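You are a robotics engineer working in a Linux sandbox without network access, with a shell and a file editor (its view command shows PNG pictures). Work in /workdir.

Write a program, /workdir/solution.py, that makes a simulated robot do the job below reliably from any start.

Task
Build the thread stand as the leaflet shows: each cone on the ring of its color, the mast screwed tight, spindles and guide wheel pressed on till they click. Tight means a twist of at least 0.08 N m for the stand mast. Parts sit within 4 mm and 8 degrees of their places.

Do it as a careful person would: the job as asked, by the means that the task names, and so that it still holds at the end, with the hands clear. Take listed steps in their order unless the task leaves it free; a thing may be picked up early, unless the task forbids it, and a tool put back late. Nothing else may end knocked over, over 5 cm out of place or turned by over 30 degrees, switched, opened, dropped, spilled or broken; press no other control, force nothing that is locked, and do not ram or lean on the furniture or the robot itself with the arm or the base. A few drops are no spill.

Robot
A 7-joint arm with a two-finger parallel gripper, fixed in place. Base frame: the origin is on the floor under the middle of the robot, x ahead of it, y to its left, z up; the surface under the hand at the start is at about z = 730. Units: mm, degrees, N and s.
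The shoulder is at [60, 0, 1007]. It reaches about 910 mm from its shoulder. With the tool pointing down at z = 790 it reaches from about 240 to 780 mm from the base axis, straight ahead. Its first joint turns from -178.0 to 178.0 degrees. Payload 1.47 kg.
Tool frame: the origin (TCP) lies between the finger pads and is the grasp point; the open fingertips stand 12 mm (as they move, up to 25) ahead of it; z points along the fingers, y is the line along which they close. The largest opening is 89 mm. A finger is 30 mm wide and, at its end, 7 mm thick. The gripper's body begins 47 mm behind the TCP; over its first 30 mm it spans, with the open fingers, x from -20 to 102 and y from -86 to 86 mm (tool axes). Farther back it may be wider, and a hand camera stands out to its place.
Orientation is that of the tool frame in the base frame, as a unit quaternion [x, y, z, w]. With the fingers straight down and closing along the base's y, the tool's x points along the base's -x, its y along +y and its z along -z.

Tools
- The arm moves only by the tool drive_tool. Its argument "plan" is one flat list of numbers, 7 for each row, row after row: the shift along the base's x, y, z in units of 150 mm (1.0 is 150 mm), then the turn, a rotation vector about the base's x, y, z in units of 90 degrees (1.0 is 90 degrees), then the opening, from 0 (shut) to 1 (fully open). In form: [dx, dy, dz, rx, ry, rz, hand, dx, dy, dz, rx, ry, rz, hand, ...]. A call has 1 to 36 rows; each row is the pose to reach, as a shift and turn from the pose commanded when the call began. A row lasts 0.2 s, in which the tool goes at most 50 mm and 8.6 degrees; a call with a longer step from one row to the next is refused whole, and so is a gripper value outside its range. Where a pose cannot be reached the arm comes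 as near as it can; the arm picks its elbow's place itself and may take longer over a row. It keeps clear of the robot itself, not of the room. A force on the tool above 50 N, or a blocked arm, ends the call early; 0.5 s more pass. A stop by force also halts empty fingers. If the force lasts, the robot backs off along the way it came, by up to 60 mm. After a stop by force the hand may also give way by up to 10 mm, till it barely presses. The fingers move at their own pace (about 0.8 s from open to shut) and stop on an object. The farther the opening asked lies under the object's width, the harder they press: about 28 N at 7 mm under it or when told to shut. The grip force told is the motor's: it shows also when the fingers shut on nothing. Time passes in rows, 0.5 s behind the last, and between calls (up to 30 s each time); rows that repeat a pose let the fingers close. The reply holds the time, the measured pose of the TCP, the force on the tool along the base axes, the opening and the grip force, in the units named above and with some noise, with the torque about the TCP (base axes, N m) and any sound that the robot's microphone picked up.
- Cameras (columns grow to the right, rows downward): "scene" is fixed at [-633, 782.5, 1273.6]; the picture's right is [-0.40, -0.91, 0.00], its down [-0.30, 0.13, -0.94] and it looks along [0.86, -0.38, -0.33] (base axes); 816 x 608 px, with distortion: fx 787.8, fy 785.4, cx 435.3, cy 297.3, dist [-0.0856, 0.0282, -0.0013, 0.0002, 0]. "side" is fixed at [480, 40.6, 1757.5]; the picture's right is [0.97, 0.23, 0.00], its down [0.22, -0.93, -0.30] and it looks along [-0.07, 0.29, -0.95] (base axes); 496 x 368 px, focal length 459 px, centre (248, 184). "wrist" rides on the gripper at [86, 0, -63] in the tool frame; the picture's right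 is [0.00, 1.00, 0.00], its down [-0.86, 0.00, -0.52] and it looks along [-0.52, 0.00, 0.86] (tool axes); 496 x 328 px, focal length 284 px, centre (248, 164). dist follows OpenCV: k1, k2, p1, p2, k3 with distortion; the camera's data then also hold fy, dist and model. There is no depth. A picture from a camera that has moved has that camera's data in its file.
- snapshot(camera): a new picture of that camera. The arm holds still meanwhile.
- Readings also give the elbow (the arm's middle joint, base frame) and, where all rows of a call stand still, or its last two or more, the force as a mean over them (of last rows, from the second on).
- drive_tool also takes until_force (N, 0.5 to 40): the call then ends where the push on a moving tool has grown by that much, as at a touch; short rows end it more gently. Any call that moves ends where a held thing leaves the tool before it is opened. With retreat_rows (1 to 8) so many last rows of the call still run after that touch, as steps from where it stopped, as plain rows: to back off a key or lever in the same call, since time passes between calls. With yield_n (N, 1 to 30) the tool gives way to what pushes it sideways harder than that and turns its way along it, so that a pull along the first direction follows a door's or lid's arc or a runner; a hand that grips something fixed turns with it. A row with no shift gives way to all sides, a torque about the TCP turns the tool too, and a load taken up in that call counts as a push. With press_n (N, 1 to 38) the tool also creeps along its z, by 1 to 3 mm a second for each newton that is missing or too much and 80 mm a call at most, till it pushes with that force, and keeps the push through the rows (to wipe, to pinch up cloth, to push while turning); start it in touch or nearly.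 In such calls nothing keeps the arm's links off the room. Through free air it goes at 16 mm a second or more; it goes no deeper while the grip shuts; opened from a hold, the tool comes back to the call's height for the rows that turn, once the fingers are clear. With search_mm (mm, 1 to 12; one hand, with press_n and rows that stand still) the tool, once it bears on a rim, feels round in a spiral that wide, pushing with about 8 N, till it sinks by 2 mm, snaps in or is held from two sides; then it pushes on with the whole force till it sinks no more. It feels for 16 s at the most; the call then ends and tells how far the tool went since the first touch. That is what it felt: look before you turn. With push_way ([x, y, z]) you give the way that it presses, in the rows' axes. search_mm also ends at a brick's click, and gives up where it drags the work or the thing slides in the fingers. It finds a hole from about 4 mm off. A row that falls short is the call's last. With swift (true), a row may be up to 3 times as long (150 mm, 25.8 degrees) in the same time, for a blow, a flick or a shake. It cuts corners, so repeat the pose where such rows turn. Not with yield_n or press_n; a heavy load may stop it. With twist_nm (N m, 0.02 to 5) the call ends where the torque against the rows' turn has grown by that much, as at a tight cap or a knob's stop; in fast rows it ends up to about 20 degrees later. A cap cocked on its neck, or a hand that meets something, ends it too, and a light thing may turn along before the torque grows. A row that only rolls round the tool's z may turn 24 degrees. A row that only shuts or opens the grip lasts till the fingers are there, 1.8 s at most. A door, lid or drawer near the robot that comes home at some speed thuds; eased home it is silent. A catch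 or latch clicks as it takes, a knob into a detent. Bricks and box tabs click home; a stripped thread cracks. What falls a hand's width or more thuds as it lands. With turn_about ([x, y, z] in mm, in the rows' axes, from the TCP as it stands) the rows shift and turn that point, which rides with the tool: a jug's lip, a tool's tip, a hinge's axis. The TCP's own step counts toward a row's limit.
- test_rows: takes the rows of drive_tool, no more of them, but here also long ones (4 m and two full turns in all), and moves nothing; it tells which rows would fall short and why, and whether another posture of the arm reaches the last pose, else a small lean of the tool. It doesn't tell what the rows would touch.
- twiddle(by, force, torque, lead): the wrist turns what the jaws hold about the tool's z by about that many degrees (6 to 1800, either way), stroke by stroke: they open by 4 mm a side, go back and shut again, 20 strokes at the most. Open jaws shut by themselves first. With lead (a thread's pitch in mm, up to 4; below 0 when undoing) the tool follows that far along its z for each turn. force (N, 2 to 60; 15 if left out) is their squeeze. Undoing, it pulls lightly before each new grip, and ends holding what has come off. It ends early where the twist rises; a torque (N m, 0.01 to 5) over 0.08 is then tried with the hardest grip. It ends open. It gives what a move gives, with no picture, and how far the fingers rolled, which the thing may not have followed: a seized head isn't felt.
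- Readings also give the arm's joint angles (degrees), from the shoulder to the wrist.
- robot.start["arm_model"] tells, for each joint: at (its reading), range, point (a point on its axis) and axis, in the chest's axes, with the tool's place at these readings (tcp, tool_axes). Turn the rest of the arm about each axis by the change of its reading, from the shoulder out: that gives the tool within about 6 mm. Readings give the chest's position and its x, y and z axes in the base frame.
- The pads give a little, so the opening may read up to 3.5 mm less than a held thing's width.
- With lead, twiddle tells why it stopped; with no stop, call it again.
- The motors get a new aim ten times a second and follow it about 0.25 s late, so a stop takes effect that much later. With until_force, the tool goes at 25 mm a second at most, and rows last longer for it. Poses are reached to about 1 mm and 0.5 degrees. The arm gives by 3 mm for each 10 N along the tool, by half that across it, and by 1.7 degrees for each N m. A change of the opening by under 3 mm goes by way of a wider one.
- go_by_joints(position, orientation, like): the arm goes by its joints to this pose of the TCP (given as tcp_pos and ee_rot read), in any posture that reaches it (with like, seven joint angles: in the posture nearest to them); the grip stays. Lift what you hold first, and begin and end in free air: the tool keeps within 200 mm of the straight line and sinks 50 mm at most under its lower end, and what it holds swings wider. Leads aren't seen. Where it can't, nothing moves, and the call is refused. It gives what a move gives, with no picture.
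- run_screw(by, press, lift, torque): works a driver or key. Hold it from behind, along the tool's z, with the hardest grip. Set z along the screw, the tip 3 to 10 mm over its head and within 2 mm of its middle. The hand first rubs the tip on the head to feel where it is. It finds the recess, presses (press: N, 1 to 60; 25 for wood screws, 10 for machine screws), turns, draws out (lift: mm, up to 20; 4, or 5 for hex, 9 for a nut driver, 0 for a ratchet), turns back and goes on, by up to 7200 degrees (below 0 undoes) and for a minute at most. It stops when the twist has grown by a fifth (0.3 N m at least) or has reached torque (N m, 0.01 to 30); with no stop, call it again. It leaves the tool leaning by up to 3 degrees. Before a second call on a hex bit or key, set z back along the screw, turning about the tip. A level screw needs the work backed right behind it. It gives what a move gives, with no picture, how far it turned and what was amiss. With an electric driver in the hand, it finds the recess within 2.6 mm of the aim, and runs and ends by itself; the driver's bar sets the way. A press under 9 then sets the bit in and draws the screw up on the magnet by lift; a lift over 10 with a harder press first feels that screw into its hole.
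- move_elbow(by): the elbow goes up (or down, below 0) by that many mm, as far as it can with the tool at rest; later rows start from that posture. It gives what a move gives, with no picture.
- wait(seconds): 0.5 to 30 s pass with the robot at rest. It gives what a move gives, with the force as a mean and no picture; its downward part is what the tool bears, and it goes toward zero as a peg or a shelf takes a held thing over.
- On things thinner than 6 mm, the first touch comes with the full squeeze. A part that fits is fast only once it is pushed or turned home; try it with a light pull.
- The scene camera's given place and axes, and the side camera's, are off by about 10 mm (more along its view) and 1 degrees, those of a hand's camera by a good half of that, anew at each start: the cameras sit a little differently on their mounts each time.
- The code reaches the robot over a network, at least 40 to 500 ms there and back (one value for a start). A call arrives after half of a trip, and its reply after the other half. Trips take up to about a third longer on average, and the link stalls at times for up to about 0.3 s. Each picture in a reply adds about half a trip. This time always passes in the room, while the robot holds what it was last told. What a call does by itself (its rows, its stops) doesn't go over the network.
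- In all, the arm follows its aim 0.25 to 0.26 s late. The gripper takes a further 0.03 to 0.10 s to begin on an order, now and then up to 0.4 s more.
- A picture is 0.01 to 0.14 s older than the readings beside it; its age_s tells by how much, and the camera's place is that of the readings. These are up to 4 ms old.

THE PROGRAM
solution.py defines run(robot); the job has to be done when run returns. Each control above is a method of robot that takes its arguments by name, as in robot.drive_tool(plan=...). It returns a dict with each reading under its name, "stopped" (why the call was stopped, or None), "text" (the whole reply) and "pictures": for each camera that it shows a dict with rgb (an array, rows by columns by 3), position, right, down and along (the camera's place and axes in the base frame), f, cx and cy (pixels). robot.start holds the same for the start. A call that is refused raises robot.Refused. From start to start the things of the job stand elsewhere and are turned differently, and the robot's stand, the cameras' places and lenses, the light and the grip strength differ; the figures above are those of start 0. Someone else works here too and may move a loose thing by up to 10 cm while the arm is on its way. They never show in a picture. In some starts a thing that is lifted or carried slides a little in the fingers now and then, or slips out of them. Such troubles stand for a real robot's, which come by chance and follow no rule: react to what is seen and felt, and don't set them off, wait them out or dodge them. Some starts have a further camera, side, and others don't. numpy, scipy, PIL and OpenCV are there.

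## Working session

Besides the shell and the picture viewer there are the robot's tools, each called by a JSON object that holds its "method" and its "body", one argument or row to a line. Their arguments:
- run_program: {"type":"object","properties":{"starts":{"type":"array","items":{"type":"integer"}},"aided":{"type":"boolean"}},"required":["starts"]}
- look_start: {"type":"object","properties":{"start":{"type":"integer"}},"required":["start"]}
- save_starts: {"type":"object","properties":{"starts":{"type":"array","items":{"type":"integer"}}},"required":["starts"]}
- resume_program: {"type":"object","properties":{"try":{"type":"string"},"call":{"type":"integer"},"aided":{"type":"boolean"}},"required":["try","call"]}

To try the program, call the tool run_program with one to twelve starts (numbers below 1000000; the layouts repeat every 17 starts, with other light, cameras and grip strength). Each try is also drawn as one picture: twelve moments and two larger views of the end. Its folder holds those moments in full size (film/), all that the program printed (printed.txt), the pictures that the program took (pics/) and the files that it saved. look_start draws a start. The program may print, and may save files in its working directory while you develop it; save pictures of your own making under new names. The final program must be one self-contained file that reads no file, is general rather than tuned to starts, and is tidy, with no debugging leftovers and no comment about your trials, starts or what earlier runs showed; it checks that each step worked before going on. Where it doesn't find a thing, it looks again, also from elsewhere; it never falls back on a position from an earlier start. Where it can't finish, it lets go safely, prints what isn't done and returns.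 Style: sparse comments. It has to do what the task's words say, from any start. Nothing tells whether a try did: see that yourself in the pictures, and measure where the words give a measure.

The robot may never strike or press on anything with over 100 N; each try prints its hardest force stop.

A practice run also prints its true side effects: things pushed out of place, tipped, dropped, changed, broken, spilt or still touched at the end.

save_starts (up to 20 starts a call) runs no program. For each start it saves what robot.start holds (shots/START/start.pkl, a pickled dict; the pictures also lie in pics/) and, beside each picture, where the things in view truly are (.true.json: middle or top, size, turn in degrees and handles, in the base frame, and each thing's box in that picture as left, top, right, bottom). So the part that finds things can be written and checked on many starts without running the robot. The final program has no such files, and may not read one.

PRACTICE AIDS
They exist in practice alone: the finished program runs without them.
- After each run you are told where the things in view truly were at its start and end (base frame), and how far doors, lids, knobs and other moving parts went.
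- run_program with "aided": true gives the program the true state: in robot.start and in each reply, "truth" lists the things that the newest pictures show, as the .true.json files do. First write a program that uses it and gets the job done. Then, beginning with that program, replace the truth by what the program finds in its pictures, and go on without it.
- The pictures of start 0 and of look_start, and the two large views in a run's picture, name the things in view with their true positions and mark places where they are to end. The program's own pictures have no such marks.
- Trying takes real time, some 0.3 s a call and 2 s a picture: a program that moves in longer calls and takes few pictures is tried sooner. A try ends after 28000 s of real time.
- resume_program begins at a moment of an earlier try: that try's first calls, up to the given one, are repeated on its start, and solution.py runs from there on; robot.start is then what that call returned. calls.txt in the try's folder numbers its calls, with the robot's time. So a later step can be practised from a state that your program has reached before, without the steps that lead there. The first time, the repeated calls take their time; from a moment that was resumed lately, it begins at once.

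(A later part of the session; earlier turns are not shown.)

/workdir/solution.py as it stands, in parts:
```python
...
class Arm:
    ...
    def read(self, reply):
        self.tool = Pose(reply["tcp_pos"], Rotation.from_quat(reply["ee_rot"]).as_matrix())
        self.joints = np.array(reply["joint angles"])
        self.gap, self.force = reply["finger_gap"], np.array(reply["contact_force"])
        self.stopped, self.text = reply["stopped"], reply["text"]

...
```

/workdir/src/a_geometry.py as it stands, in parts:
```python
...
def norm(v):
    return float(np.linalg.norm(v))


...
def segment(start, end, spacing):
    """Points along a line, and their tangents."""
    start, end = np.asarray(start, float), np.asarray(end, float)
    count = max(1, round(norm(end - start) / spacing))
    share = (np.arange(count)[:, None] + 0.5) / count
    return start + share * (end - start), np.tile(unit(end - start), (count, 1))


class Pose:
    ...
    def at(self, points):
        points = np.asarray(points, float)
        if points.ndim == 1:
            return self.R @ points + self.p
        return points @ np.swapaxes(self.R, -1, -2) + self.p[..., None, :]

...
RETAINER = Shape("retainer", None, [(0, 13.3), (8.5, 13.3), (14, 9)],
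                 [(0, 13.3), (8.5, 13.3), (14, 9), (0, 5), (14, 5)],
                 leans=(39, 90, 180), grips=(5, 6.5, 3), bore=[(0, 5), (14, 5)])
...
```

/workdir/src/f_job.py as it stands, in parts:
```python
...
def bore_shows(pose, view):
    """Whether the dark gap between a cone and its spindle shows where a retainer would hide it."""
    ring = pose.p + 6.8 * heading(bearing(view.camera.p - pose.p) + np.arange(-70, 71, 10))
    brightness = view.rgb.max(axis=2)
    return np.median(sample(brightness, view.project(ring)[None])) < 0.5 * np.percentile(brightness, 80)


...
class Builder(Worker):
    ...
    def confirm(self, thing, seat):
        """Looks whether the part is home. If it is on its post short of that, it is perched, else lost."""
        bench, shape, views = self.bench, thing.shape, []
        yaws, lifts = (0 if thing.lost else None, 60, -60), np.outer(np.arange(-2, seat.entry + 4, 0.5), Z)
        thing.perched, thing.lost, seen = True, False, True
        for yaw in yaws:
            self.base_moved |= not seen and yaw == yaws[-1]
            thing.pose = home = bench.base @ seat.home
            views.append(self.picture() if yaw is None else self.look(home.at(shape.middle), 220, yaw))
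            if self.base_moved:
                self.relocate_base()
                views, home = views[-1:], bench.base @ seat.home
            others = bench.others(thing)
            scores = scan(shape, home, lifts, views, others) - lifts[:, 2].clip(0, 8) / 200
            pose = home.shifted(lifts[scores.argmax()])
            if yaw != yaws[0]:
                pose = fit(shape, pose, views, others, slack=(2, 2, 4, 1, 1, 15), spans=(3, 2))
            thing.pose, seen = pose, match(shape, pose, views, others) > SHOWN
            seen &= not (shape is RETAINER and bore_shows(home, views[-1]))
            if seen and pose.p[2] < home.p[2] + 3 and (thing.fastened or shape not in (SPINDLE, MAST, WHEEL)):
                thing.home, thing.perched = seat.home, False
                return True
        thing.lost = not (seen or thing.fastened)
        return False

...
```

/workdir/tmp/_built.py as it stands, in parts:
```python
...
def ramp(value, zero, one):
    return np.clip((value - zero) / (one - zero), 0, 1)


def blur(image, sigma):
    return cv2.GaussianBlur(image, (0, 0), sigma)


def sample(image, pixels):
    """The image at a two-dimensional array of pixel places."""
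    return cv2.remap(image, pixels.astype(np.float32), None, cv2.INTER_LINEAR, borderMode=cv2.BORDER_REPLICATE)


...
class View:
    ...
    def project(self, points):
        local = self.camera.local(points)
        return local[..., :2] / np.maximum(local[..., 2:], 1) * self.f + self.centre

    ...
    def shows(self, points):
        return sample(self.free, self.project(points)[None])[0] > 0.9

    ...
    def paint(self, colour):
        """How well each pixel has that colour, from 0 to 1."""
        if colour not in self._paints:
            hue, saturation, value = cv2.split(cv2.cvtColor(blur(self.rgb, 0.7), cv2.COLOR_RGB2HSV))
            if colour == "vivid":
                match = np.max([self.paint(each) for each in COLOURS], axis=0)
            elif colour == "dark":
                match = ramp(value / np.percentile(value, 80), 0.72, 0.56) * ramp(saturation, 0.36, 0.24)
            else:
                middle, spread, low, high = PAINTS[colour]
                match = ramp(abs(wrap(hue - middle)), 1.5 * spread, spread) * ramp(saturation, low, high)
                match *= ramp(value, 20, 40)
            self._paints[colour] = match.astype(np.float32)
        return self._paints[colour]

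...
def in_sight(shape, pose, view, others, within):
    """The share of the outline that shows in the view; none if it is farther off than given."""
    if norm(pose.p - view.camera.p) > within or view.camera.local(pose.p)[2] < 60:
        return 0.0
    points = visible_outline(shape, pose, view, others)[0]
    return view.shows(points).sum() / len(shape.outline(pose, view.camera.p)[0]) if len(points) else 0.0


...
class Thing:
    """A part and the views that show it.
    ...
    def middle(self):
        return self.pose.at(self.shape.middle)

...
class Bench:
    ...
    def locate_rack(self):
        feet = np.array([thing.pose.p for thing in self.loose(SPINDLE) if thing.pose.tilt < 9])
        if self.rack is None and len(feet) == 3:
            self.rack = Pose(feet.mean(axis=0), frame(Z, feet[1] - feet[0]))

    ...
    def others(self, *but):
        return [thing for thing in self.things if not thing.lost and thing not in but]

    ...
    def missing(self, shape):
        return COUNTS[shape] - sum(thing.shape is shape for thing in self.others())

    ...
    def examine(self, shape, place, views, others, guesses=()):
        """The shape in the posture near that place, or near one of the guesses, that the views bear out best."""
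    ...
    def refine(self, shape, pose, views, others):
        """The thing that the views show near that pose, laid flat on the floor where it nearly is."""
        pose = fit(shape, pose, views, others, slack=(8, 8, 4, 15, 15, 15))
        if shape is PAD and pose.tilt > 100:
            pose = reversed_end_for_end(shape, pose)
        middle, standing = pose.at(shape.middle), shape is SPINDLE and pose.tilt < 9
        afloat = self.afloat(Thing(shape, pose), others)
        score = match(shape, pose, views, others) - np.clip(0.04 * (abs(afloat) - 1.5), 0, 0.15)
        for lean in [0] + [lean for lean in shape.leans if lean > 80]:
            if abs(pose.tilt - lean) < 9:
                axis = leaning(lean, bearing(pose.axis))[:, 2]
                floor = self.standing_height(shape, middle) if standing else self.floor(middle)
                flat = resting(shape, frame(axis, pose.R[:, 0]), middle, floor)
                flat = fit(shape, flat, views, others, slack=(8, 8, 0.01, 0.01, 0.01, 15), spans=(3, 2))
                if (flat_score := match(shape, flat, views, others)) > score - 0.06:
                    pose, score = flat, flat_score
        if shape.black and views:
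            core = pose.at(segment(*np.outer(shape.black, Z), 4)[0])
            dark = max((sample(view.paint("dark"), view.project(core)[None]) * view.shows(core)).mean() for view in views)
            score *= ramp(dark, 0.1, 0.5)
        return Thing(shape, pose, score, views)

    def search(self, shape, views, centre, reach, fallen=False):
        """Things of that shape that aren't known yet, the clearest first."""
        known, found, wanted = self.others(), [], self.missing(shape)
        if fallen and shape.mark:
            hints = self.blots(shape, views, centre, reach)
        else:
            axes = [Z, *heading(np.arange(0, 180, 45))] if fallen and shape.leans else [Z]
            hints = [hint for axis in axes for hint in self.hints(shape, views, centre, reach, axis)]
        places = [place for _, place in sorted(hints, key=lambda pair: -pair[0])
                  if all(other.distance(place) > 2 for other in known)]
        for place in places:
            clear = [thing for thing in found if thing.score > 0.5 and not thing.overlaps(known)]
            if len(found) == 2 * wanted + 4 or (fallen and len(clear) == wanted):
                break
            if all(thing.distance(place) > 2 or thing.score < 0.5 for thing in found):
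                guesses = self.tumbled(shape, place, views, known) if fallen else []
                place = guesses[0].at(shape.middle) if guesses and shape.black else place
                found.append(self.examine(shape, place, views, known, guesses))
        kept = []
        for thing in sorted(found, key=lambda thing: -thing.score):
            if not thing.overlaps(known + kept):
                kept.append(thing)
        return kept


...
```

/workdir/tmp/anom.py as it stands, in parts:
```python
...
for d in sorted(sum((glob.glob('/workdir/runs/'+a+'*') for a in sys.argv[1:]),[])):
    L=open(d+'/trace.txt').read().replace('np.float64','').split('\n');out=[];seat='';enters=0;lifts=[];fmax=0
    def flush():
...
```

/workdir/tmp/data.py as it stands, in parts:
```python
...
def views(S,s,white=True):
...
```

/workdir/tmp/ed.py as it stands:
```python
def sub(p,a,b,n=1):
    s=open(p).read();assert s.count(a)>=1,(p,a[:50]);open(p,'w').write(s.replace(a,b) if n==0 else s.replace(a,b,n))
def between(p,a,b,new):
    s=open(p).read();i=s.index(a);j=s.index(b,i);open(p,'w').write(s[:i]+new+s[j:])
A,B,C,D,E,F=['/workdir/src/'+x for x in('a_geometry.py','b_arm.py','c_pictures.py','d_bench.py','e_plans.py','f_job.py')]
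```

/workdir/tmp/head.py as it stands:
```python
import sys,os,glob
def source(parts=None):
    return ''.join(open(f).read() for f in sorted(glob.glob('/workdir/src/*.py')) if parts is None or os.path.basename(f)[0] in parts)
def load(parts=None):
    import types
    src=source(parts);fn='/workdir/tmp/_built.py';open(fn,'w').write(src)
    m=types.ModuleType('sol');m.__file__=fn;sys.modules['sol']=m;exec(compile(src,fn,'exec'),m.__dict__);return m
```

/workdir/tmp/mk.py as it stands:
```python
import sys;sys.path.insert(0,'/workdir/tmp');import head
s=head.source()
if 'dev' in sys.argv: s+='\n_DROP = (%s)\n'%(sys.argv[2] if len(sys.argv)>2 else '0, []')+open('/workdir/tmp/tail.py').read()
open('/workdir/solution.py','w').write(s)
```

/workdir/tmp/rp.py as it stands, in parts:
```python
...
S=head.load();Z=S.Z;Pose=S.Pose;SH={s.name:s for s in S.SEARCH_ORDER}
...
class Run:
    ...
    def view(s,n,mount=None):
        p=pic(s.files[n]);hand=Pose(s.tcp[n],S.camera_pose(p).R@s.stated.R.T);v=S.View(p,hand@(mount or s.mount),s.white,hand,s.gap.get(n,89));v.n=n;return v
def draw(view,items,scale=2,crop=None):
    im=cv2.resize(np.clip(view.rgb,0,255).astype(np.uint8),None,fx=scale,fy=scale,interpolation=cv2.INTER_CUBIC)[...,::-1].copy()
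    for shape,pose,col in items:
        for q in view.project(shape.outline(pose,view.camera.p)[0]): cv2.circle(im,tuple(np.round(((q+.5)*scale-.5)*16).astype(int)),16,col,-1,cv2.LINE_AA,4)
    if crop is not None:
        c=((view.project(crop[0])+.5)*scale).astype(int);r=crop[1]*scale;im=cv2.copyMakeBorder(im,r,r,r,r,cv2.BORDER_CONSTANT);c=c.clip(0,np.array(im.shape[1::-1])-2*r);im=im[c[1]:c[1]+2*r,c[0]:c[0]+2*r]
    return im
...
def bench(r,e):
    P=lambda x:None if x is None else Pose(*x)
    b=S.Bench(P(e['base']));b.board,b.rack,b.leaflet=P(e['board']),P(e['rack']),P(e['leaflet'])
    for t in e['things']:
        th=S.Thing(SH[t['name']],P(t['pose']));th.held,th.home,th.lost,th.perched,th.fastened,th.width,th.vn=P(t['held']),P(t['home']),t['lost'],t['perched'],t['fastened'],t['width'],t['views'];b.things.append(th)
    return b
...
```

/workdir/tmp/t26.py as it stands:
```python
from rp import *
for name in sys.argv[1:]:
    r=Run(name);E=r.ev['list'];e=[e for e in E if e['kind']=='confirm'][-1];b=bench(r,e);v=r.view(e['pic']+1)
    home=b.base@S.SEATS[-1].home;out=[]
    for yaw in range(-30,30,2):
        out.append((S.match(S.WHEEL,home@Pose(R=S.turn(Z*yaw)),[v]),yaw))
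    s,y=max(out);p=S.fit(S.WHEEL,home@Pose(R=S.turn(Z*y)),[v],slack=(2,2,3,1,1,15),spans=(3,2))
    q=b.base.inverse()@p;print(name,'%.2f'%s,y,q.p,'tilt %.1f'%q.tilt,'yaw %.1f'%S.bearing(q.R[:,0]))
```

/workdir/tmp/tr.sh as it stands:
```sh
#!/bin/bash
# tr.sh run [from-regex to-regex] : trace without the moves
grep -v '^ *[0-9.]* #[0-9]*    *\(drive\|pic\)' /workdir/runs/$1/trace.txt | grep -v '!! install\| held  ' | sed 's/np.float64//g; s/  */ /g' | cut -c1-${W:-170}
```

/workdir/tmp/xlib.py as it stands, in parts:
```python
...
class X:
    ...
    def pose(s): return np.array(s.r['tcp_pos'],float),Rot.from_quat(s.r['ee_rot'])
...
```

```bash
cd /workdir/tmp; export OMP_NUM_THREADS=1 OPENBLAS_NUM_THREADS=1; python3 - <<'E'
from ed import *
sub(F,'bore_shows(home, views[-1]))','bore_shows(pose if pose.p[2] > home.p[2] else home, views[-1]))')
E
cd ..; W=200 tmp/tr.sh 027_start85 | awk '/install 13 /{p=1} /install 15 /{p=0} p' | grep -v '!! \(fetch\|install\)' | head -90;  python3 tmp/t26.py 027_start80 027_start81 027_start84 027_start85 027_start86 027_start87
```

```text
 703.1 #416 ==== install 13 retainer
 707.6 #419 inspected retainer [578.6 155.7 741.0] tilt 0.0@120 mid [578.6 155.7 748. ]
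 717.4 #425 picked retainer cost 1.7 width 26.6 gap 26.7 tool tilt 0 [-0.5 -0.0 27.7] lean -0.0
 720.5 #428 measured [-0.4 0.1 27.9] lean 0.3
 729.6 #434 confirm True lift -1.0 lost False
 729.6 #434 installed True
 729.6 #434 ==== install 14 retainer
 736.1 #437 inspected retainer [809.1 238.9 755.0] tilt 180.0@-109 mid [809.1 238.9 748. ]
 761.0 #442 picked retainer cost 17.2 width 26.6 gap 26.5 tool tilt 59 [-3.3 -0.0 22.4] lean -120.1
 768.5 #445 measured [-3.1 0.0 22.5] lean -122.8
 776.7 #450 SET DOWN retainer [203.9 511.1 754.4] tilt 92.7@-104
 776.7 #450 installed False
 776.7 #450 ==== install 14 retainer
 784.2 #453 inspected retainer [200.8 497.6 754.3] tilt 90.0@76 mid [202.4 504.4 754.3]
 799.4 #460 picked retainer cost 14.0 width 26.6 gap 26.6 tool tilt 29 [-4.4 0.0 24.7] lean 59.8
 799.4 #463 DROPPED retainer row 14 of 28 [318.9, 460.9, 947.2] 0.0
 808.5 #465 installed False
 808.5 #465 ==== install 14 retainer
 808.5 #465 LOST retainer [319.8 445.0 927.8] tilt 67.2@39
 820.8 #474 identify ['retainer'] {} True [('retainer', '[476.7 287.8 777.5] tilt 117.6@74', (0.43))]
 853.9 #477 !! inspect Setback the retainer isn't where it was
 853.9 #477 !! inspect Setback the retainer isn't where it was
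 856.8 #478 ==== install 14 retainer
 856.8 #478 LOST retainer [476.7 287.8 777.5] tilt 117.6@74
 872.6 #488 identify ['retainer'] {} True [('retainer', '[398.8 350.7 754.3] tilt 90.0@43', 0.48)]
 893.4 #493 !! choose Setback the fingers can't get round the retainer
 895.3 #494 ==== install 14 retainer
 895.3 #494 LOST retainer [398.8 350.7 754.3] tilt 90.0@43
 909.5 #501 go_by 0 assume<unwind<travel<look [448.6, 318.5, 1175.7] F [0.5, 0.0, -0.2] gap 0.3 J3 2 J7 0 
 916.8 #507 identify ['retainer'] {} True [('retainer', '[406.1 326.5 754.3] tilt 90.0@59', 0.5)]
 938.0 #512 !! choose Setback the fingers can't get round the retainer
 940.0 #513 ==== install 14 retainer
 940.0 #513 LOST retainer [406.1 326.5 754.3] tilt 90.0@59
 953.7 #522 identify ['retainer'] {} True [('retainer', '[450.5 448.5 754.3] tilt 90.0@130', 0.54)]
 963.5 #525 !! inspect Setback the retainer isn't where it was
 963.5 #525 !! inspect Setback the retainer isn't where it was
 966.5 #526 ==== install 14 retainer
 966.5 #526 LOST retainer [450.5 448.5 754.3] tilt 90.0@130
 981.2 #533 go_by 0 assume<unwind<travel<look [449.0, 318.6, 1175.1] F [-1.2, -0.1, -1.1] gap 0.0 J3 1 J7 0 
 988.5 #539 identify ['retainer'] {} False [('gold cone', '[456.8 386.0 773.5] tilt 0.0@0', 0.62)]
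 988.5 #539 identify ['retainer'] {'fallen': True} True [('retainer', '[529.0 343.2 780.3] tilt 109.5@72', (0.44))]
 988.5 #539 !! choose Setback the fingers can't get round the retainer
1020.8 #540 ==== install 14 retainer
1020.8 #540 LOST retainer [529.0 343.2 780.3] tilt 109.5@72
1033.4 #549 identify ['retainer'] {} True [('retainer', '[520.5 471.3 752.5] tilt 77.2@86', (0.5))]
1040.8 #552 !! inspect Setback the retainer isn't where it was
1040.8 #552 !! inspect Setback the retainer isn't where it was
1043.5 #553 ==== install 14 retainer
1043.5 #553 LOST retainer [520.5 471.3 752.5] tilt 77.2@86
1054.0 #562 identify ['retainer'] {} True [('retainer', '[411.9 376.5 752.4] tilt 74.4@174', (0.43))]
1065.2 #566 inspected retainer [402.8 366.7 767.6] tilt 41.0@1 mid [407.4 366.9 772.9]
1077.3 #571 !! pick Setback the fingers didn't get hold of the retainer
1077.3 #571 !! pick Setback the fingers didn't get hold of the retainer
1079.3 #572 ==== install 14 retainer
1079.3 #572 LOST retainer [402.8 366.7 767.6] tilt 41.0@1
1091.8 #581 identify ['retainer'] {} True [('retainer', '[420.9 301.9 754.3] tilt 90.0@85', 0.42)]
1121.0 #587 !! choose Setback the fingers can't get round the retainer
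1123.0 #588 ==== install 14 retainer
1123.0 #588 LOST retainer [420.9 301.9 754.3] tilt 90.0@85
1137.6 #597 identify ['retainer'] {} True [('retainer', '[395.4 329.3 755.0] tilt 180.0@-132', 0.79)]
1167.1 #600 inspected retainer [395.3 329.2 755.0] tilt 180.0@-68 mid [395.3 329.2 748. ]
1192.5 #607 picked retainer cost 18.2 width 26.6 gap 26.8 tool tilt 60 [-3.3 0.0 23.1] lean -120.2
1202.0 #611 go_by 0 assume<unwind<travel<set_down [448.7, 318.2, 1175.5] F [0.2, -0.6, -0.2] gap 26.8 J3 1 J7 0 
1205.9 #614 measured [-3.1 -0.2 23.3] lean -121.2
1214.1 #619 SET DOWN retainer [248.7 469.1 754.1] tilt 90.9@-120
1214.1 #619 installed False
1214.1 #619 ==== install 14 retainer
1221.0 #622 inspected retainer [251.2 467.8 754.3] tilt 90.0@-120 mid [247.7 461.7 754.3]
1234.7 #629 picked retainer cost 15.0 width 26.6 gap 26.8 tool tilt 46 [-4.8 -0.0 26.1] lean -45.1
1236.9 #632 measured [-4.1 0.1 27.1] lean -46.4
1245.1 #637 SET DOWN retainer [290.9 427.8 753.6] tilt 91.6@-119
1245.1 #637 installed False
1245.1 #637 ==== install 14 retainer
1250.5 #640 inspected retainer [291.0 428.2 754.3] tilt 90.0@-120 mid [287.5 422.2 754.3]
1264.3 #646 picked retainer cost 13.5 width 26.6 gap 26.9 tool tilt 29 [4.7 0.0 24.3] lean -60.1
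1270.3 #649 measured [5.0 -0.0 24.6] lean -60.8
1280.0 #656 confirm True lift 0.0 lost False
1280.0 #656 installed True
027_start80 0.56 0 [  0.2  -0.  181.4] tilt 0.4 yaw -0.5
027_start81 0.51 4 [  0.1  -0.  182.1] tilt 0.3 yaw 1.5
027_start84 0.56 0 [ -0.2  -0.  181.9] tilt 0.2 yaw -0.5
027_start85 0.53 -2 [  0.1  -0.2 182.4] tilt 0.1 yaw 0.1
027_start86 0.58 2 [  0.2  -0.4 182.7] tilt 0.2 yaw 0.6
027_start87 0.57 2 [ -0.3  -0.  182.3] tilt 0.2 yaw 0.2
```

```bash
cd /workdir/tmp; export OMP_NUM_THREADS=1 OPENBLAS_NUM_THREADS=1; cat > t52.py <<'E'
from rp import *
import sys
r=Run(sys.argv[1]);ims=[]
lo,hi=int(sys.argv[2]),int(sys.argv[3])
for e in r.ev['list']:
    if e['kind']=='choose' and lo<=e['call']<=hi:
        b=bench(r,e);t=b.things[-1]
        print(e['call'],t.shape.name,t.middle,t.pose.tilt,t.vn)
        row=[]
        for n in (t.vn+[t.vn[-1]]*3)[:3]:
            im=draw(r.view(n),[(t.shape,t.pose,(0,0,255))],scale=1);cv2.putText(im,f"{e['call']}:{n}",(4,16),0,.55,(0,0,255),2);row.append(im)
        ims.append(np.hstack(row))
cv2.imwrite('o.jpg',np.vstack(ims))
E
python3 t52.py 027_start85 470 540
```

```text
474 retainer [478.4 293.8 774.3] 117.57888305820174 [79]
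488 retainer [403.9 355.5 754.3] 90.00003357373882 [83, 82, 84]
507 retainer [409.7 332.5 754.3] 90.00003939987914 [87, 86, 85]
522 retainer [446.  453.8 754.3] 89.99999697506436 [89, 90]
539 retainer [530.9 349.5 778. ] 109.52711041359511 [93]
```

View /workdir/tmp/o.jpg

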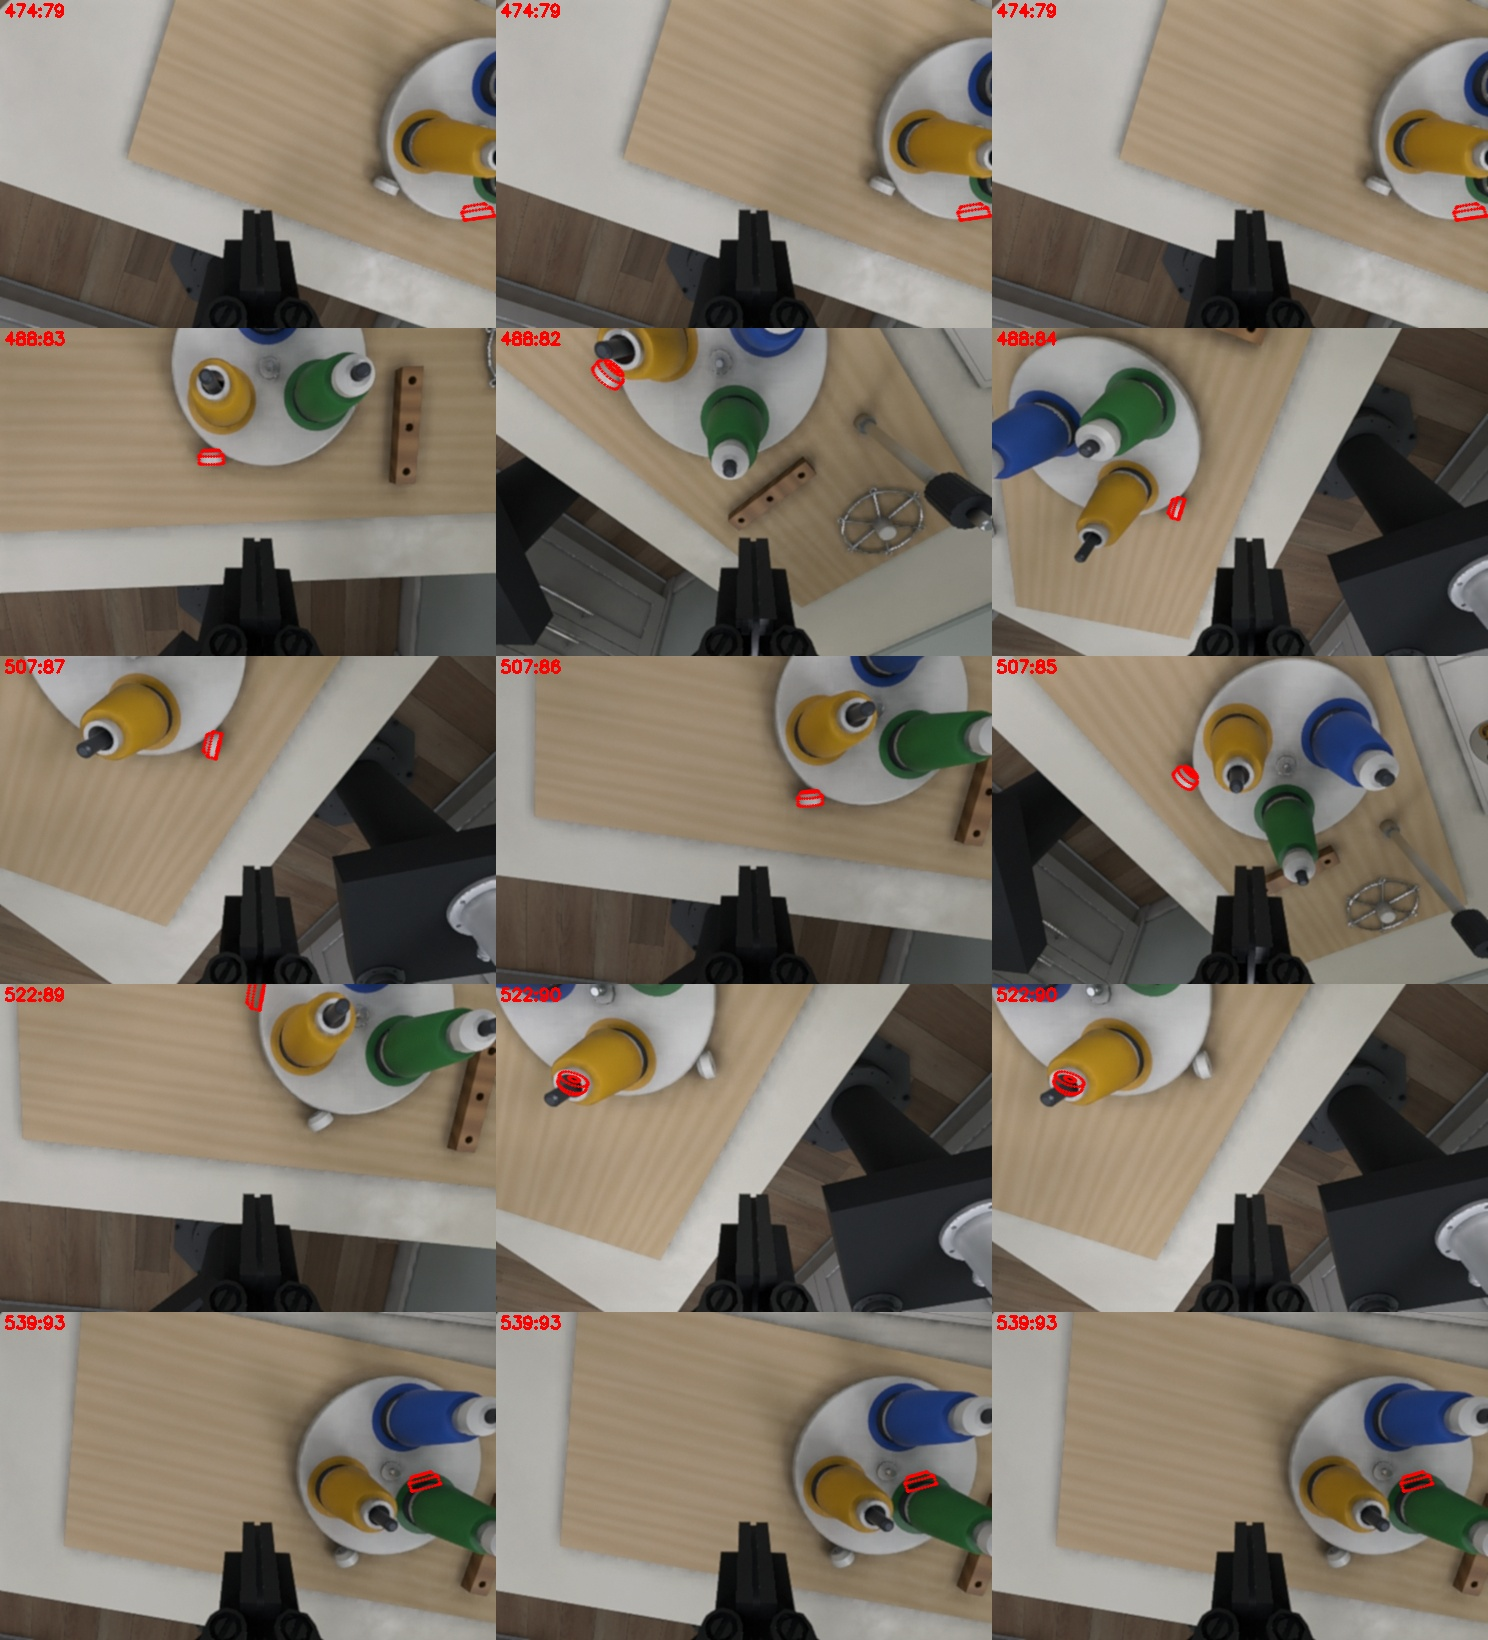

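```bash
cd /workdir/tmp; export OMP_NUM_THREADS=1 OPENBLAS_NUM_THREADS=1; nproc; cat > t53.py <<'E'
from rp import *
import sys,multiprocessing as mp
def one(name):
    r=Run(name);e=r.ev['list'][0];b=bench(r,e);ref=b.things;b.things=[];rack=b.rack;b.rack=None
    ns=[int(m.group(1)) for l in r.trace if (m:=re.search(r'  pic (\d+) (.*)',l)) and int(m.group(1))<=e['pic'] and 'find_base' not in m.group(2)][:-2]
    views=[r.view(n) for n in ns];out=[]
    for sh in S.SEARCH_ORDER:
        k=b.missing(sh);f=b.search(sh,views,b.board.p,520)
        for i,t in enumerate(f[:k+1]):
            d=min(S.norm(t.middle-x.middle) for x in ref if x.shape is sh)
            n=sum(S.in_sight(sh,t.pose,v,b.others(),900) for v in t.views)
            out.append((sh.name,i<k,d<6,t.score,n,name))
        b.things+=[t for t in f[:k] if t.score>sh.sure];b.locate_rack()
    return out
if __name__=='__main__':
    names=sorted(os.path.basename(d) for p in sys.argv[1:] for d in glob.glob('/workdir/runs/'+p+'*'))
    R=[x for o in mp.Pool(os.cpu_count()).map(one,names) for x in o]
    for sh in S.SEARCH_ORDER:
        T=sorted((x[3],x[4]) for x in R if x[0]==sh.name and x[2]);Fa=sorted(((x[3],x[4]) for x in R if x[0]==sh.name and not x[2]),reverse=True)
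        print(sh.name,len(T),'true',['%.2f/%.1f'%t for t in T[:4]],'fewest',['%.2f/%.1f'%t for t in sorted(T,key=lambda t:t[1])[:3]],'false',['%.2f/%.1f'%t for t in Fa[:3]])
    print([x for x in R if x[1]!=x[2]])
E
time python3 t53.py 024 025
```

```text
1
blue cone 17 true ['0.38/1.8', '0.61/3.8', '0.65/3.9', '0.65/3.2'] fewest ['0.38/1.8', '0.78/2.2', '0.80/2.6'] false ['0.22/3.7', '0.20/3.9', '0.19/0.9']
gold cone 17 true ['0.72/4.0', '0.74/2.6', '0.76/3.7', '0.76/4.0'] fewest ['0.77/2.4', '0.74/2.6', '0.76/2.9'] false ['0.26/0.5', '0.24/1.0', '0.20/4.0']
green cone 17 true ['0.56/2.0', '0.56/3.7', '0.73/3.8', '0.74/2.6'] fewest ['0.56/2.0', '0.80/2.3', '0.74/2.6'] false ['0.30/0.3', '0.24/0.4', '0.21/3.0']
cone holder 51 true ['0.71/2.8', '0.71/3.0', '0.73/3.0', '0.73/3.9'] fewest ['0.85/2.6', '0.71/2.8', '0.87/2.9'] false []
felt pad 51 true ['0.66/3.7', '0.67/2.8', '0.67/3.9', '0.68/3.6'] fewest ['0.67/2.8', '0.75/3.0', '0.70/3.3'] false ['0.39/1.2', '0.31/1.0', '0.31/1.2']
mast 17 true ['0.56/3.1', '0.56/3.0', '0.59/2.9', '0.60/2.9'] fewest ['0.61/2.8', '0.62/2.8', '0.60/2.8'] false ['0.37/2.6', '0.34/3.1', '0.33/3.1']
spindle 51 true ['0.64/4.0', '0.65/4.0', '0.66/4.0', '0.66/4.0'] fewest ['0.71/2.8', '0.69/3.0', '0.69/3.0'] false ['0.48/0.8', '0.47/0.8', '0.46/1.0']
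guide wheel 17 true ['0.40/3.0', '0.46/3.0', '0.50/2.8', '0.50/2.8'] fewest ['0.56/1.9', '0.55/2.0', '0.56/2.0'] false ['0.17/3.8', '0.17/3.7', '0.16/2.0']
retainer 51 true ['0.41/4.0', '0.49/4.0', '0.49/3.9', '0.50/4.0'] fewest ['0.61/2.0', '0.74/2.0', '0.61/2.5'] false ['0.45/1.0', '0.44/0.7', '0.40/1.0']
[]
real	4m11.042s
user	8m0.980s
sys	0m1.171s
```

```bash
cd /workdir/tmp; export OMP_NUM_THREADS=1 OPENBLAS_NUM_THREADS=1; python3 - <<'E'
from ed import *
sub(D,'''            if len(found) == 2 * wanted + 4 or (fallen and len(clear) == wanted):
''','''            if len(found) == 2 * wanted + 8 or (len(clear) >= wanted and (fallen or len(found) > 2 * wanted + 3)):
''')
sub(D,'''                found.append(self.examine(shape, place, views, known, guesses))
''','''                thing = self.examine(shape, place, views, known, guesses)
                sightings = sum(in_sight(shape, thing.pose, view, known, 900) for view in thing.views)
                thing.score *= min(0.45 + 0.3 * sightings, 1)
                found.append(thing)
''')
E
cat > t54.py <<'E'
# replays the first seek of each catch_up that had a lost thing
from rp import *
import sys,time
for name in sorted(os.path.basename(d) for p in sys.argv[2:] for d in glob.glob('/workdir/runs/'+p+'*')):
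    if not os.path.exists('/workdir/runs/'+name+'/events.pkl'): continue
    r=Run(name);ev=r.ev['list']
    for i,e in enumerate(ev):
        if e['kind']!='catch_up': continue
        b=bench(r,e);lost=[t for t in b.things if t.lost]
        if len(lost)!=1 or sys.argv[1] not in lost[0].shape.name: continue
        t=lost[0];b.things.remove(t)
        ns=[int(m.group(1)) for l in r.trace if (m:=re.search(r'  pic (\d+) .*seek',l)) and e['pic']<int(m.group(1))<=e['pic']+3]
        if not ns: continue
        views=[r.view(n) for n in ns];c=np.r_[t.middle[:2],741];t0=time.time()
        f=b.search(t.shape,views,c,200);k='up'
        if not f or f[0].score<t.shape.sure: f=b.search(t.shape,views,c,200,True);k='fallen'
        nx=[x for x in ev[i:] if x['kind']=='choose'];old=bench(r,nx[0]).things[-1].middle if nx else None
        print(name,e['call'],k,[(x.middle.round(),round(x.pose.tilt),round(x.score,2)) for x in f[:2]],'was',old.round() if old is not None else None,'%.0fs'%(time.time()-t0))
E
python3 t54.py retainer 027 026 023 022 020 | sed 's/array//g; s/np.float64//g'
```

```text
020_start47 532 up [(([446.,  96., 737.]), 0, 0.66), (([507., 199., 754.]), 90, 0.36)] was [446.  96. 737.] 1s
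020_start48 555 up [(([505., 202., 748.]), 0, 0.74), (([645., 297., 748.]), 0, 0.29)] was [505. 202. 748.] 1s
020_start51 555 up [(([602., 263., 764.]), 165, (0.45)), (([335., 331., 748.]), 0, (0.43))] was [335. 331. 748.] 2s
026_start72 351 up [(([ 565., -274.,  748.]), 0, 0.73), (([ 567., -175.,  748.]), 180, 0.28)] was [ 565. -274.  748.] 1s
027_start82 389 up [(([250., 368., 748.]), 0, 0.75), (([355., 300., 763.]), 165, (0.3))] was [250. 368. 748.] 1s
027_start85 465 up [(([404., 355., 754.]), 90, 0.42), (([421., 344., 775.]), 99, (0.33))] was [478. 294. 774.] 2s
027_start85 478 up [(([404., 355., 754.]), 90, 0.48), (([569., 311., 774.]), 90, 0.33)] was [404. 355. 754.] 3s
027_start85 494 up [(([410., 333., 754.]), 90, 0.5), (([442., 433., 774.]), 90, 0.38)] was [410. 333. 754.] 3s
027_start85 513 up [(([422., 309., 754.]), 90, 0.44), (([446., 454., 754.]), 90, (0.36))] was [446. 454. 754.] 2s
027_start85 526 up [(([414., 327., 757.]), 71, (0.41)), (([536., 229., 755.]), 47, (0.33))] was [531. 350. 778.] 2s
027_start85 540 up [(([521., 478., 754.]), 77, (0.37)), (([604., 261., 764.]), 180, 0.3)] was [521. 478. 754.] 2s
027_start85 553 up [(([622., 454., 743.]), 90, 0.42), (([405., 377., 754.]), 74, (0.33))] was [405. 377. 754.] 2s
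027_start85 572 up [(([421., 309., 754.]), 90, 0.42), (([440., 430., 774.]), 90, 0.38)] was [421. 309. 754.] 2s
027_start85 588 up [(([395., 329., 748.]), 180, 0.79), (([529., 201., 755.]), 124, (0.5))] was [395. 329. 748.] 1s
027_start87 495 up [(([550., 304., 748.]), 0, (0.5)), (([472., 415., 768.]), 0, 0.48)] was [550. 304. 748.] 2s
```

```bash
cd /workdir/tmp; export OMP_NUM_THREADS=1 OPENBLAS_NUM_THREADS=1; cat > t55.py <<'E'
from rp import *
import sys
out=[]
for name in sorted(os.path.basename(d) for p in sys.argv[1:] for d in glob.glob('/workdir/runs/'+p+'*')):
    if not os.path.exists('/workdir/runs/'+name+'/events.pkl'): continue
    r=Run(name);e=r.ev['list'][0];b=bench(r,e)
    for t in b.things:
        if t.shape is S.RETAINER:
            o=[]
            for n in t.vn:
                v=r.view(n);h,s,val=cv2.split(cv2.cvtColor(S.blur(v.rgb,.7),cv2.COLOR_RGB2HSV));px=v.project(t.points)[None]
                if S.in_sight(t.shape,t.pose,v,b.others(t),900)>.7: o.append((np.percentile(S.sample(s,px),70),np.percentile(S.sample(val,px),30)/np.percentile(val,80)))
            out.append((name,round(t.pose.tilt),np.min(o,axis=0)[0],np.max(o,axis=0)[0],np.max(o,axis=0)[1],np.min(o,axis=0)[1]))
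for k,rev in((2,1),(3,1),(4,0),(5,0)): print(k,['%s %d %.2f'%(x[0][-2:],x[1],x[k]) for x in sorted(out,key=lambda x:x[k],reverse=rev)[:6]])
E
python3 t55.py 024 025 026 027 020
```

```text
2 ['68 0 0.08', '68 0 0.07', '68 0 0.06', '85 0 0.05', '71 0 0.05', '47 0 0.05']
3 ['68 0 0.11', '68 0 0.09', '51 0 0.08', '58 0 0.07', '68 0 0.07', '66 40 0.06']
4 ['83 45 0.80', '49 46 0.82', '52 0 0.83', '63 0 0.83', '66 44 0.84', '51 0 0.84']
5 ['51 0 0.50', '84 0 0.55', '85 0 0.58', '58 0 0.59', '66 0 0.59', '56 180 0.60']
```

```bash
cd /workdir/tmp; export OMP_NUM_THREADS=1 OPENBLAS_NUM_THREADS=1; python3 - <<'E'
from ed import *
between(D,'        if shape.black and views:\n','        return Thing(shape, pose, score, views)','''        if views and (shape.black or shape is RETAINER):
            tone = "dark" if shape.black else "white"
            core = pose.at(segment(*np.outer(shape.black, Z), 4)[0] if shape.black else shape.balls[:, :3])
            share = max((sample(view.paint(tone), view.project(core)[None]) * view.shows(core)).mean() for view in views)
            score *= ramp(share, 0.1, 0.5)
''')
sub(C,'''            else:
                middle, spread''','''            elif colour == "white":
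                match = ramp(value / np.percentile(value, 80), 0.35, 0.5) * ramp(saturation, 0.22, 0.14)
            else:
                middle, spread''')
E
python3 t54.py retainer 027 026 023 022 020 | sed 's/array//g; s/np.float64//g'; python3 t53.py 027 | tail -3
```

```text
020_start47 532 up [(([446.,  96., 737.]), 0, np.float32(0.66)), (([367.,  76., 743.]), 90, np.float32(0.2))] was [446.  96. 737.] 2s
020_start48 555 up [(([505., 202., 748.]), 0, np.float32(0.74)), (([587., 291., 747.]), 170, (0.05))] was [505. 202. 748.] 1s
020_start51 555 up [(([335., 331., 748.]), 0, (0.43)), (([512., 478., 754.]), 82, (0.25))] was [335. 331. 748.] 2s
026_start72 351 up [(([ 565., -274.,  748.]), 0, np.float32(0.73)), (([ 628., -182.,  754.]), 90, np.float32(0.16))] was [ 565. -274.  748.] 2s
027_start82 389 up [(([250., 368., 748.]), 0, np.float32(0.75)), (([247., 560., 754.]), 90, (0.07))] was [250. 368. 748.] 2s
027_start85 465 up [(([404., 355., 754.]), 90, np.float32(0.42)), (([421., 344., 775.]), 99, (0.33))] was [478. 294. 774.] 2s
027_start85 478 up [(([404., 355., 754.]), 90, np.float32(0.48)), (([569., 311., 774.]), 90, np.float32(0.33))] was [404. 355. 754.] 3s
027_start85 494 up [(([410., 333., 754.]), 90, np.float32(0.5)), (([442., 433., 774.]), 90, np.float32(0.38))] was [410. 333. 754.] 3s
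027_start85 513 up [(([422., 309., 754.]), 90, np.float32(0.44)), (([441., 430., 774.]), 90, (0.31))] was [446. 454. 754.] 3s
027_start85 526 fallen [(([417., 396., 754.]), 90, np.float32(0.42)), (([584., 440., 754.]), 90, np.float32(0.41))] was [531. 350. 778.] 17s
027_start85 540 up [(([521., 478., 754.]), 77, (0.37)), (([416., 307., 751.]), 23, (0.27))] was [521. 478. 754.] 2s
027_start85 553 up [(([622., 454., 743.]), 90, np.float32(0.42)), (([405., 377., 754.]), 106, (0.29))] was [405. 377. 754.] 3s
027_start85 572 up [(([421., 309., 754.]), 90, np.float32(0.42)), (([440., 430., 774.]), 90, np.float32(0.38))] was [421. 309. 754.] 3s
027_start85 588 up [(([395., 329., 748.]), 180, np.float32(0.79)), (([562., 337., 774.]), 82, (0.31))] was [395. 329. 748.] 2s
027_start87 495 up [(([550., 304., 748.]), 0, (0.5)), (([472., 415., 768.]), 0, np.float32(0.48))] was [550. 304. 748.] 2s
guide wheel 8 true ['0.47/2.8', '0.47/2.9', '0.50/3.5', '0.51/2.5'] fewest ['0.55/1.9', '0.59/2.0', '0.51/2.5'] false ['0.17/3.7', '0.16/3.8', '0.15/2.8']
retainer 24 true ['0.47/4.0', '0.51/4.0', '0.55/3.0', '0.56/4.0'] fewest ['0.59/2.0', '0.71/2.0', '0.65/2.5'] false ['0.31/1.0', '0.29/1.7', '0.27/2.7']
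[]
```

```bash
cd /workdir; export OMP_NUM_THREADS=1 OPENBLAS_NUM_THREADS=1; python3 tmp/mk.py dev "0.25, range(0,17)"; python3 -c "import ast;ast.parse(open('solution.py').read())"
```

```text
(no output)
```

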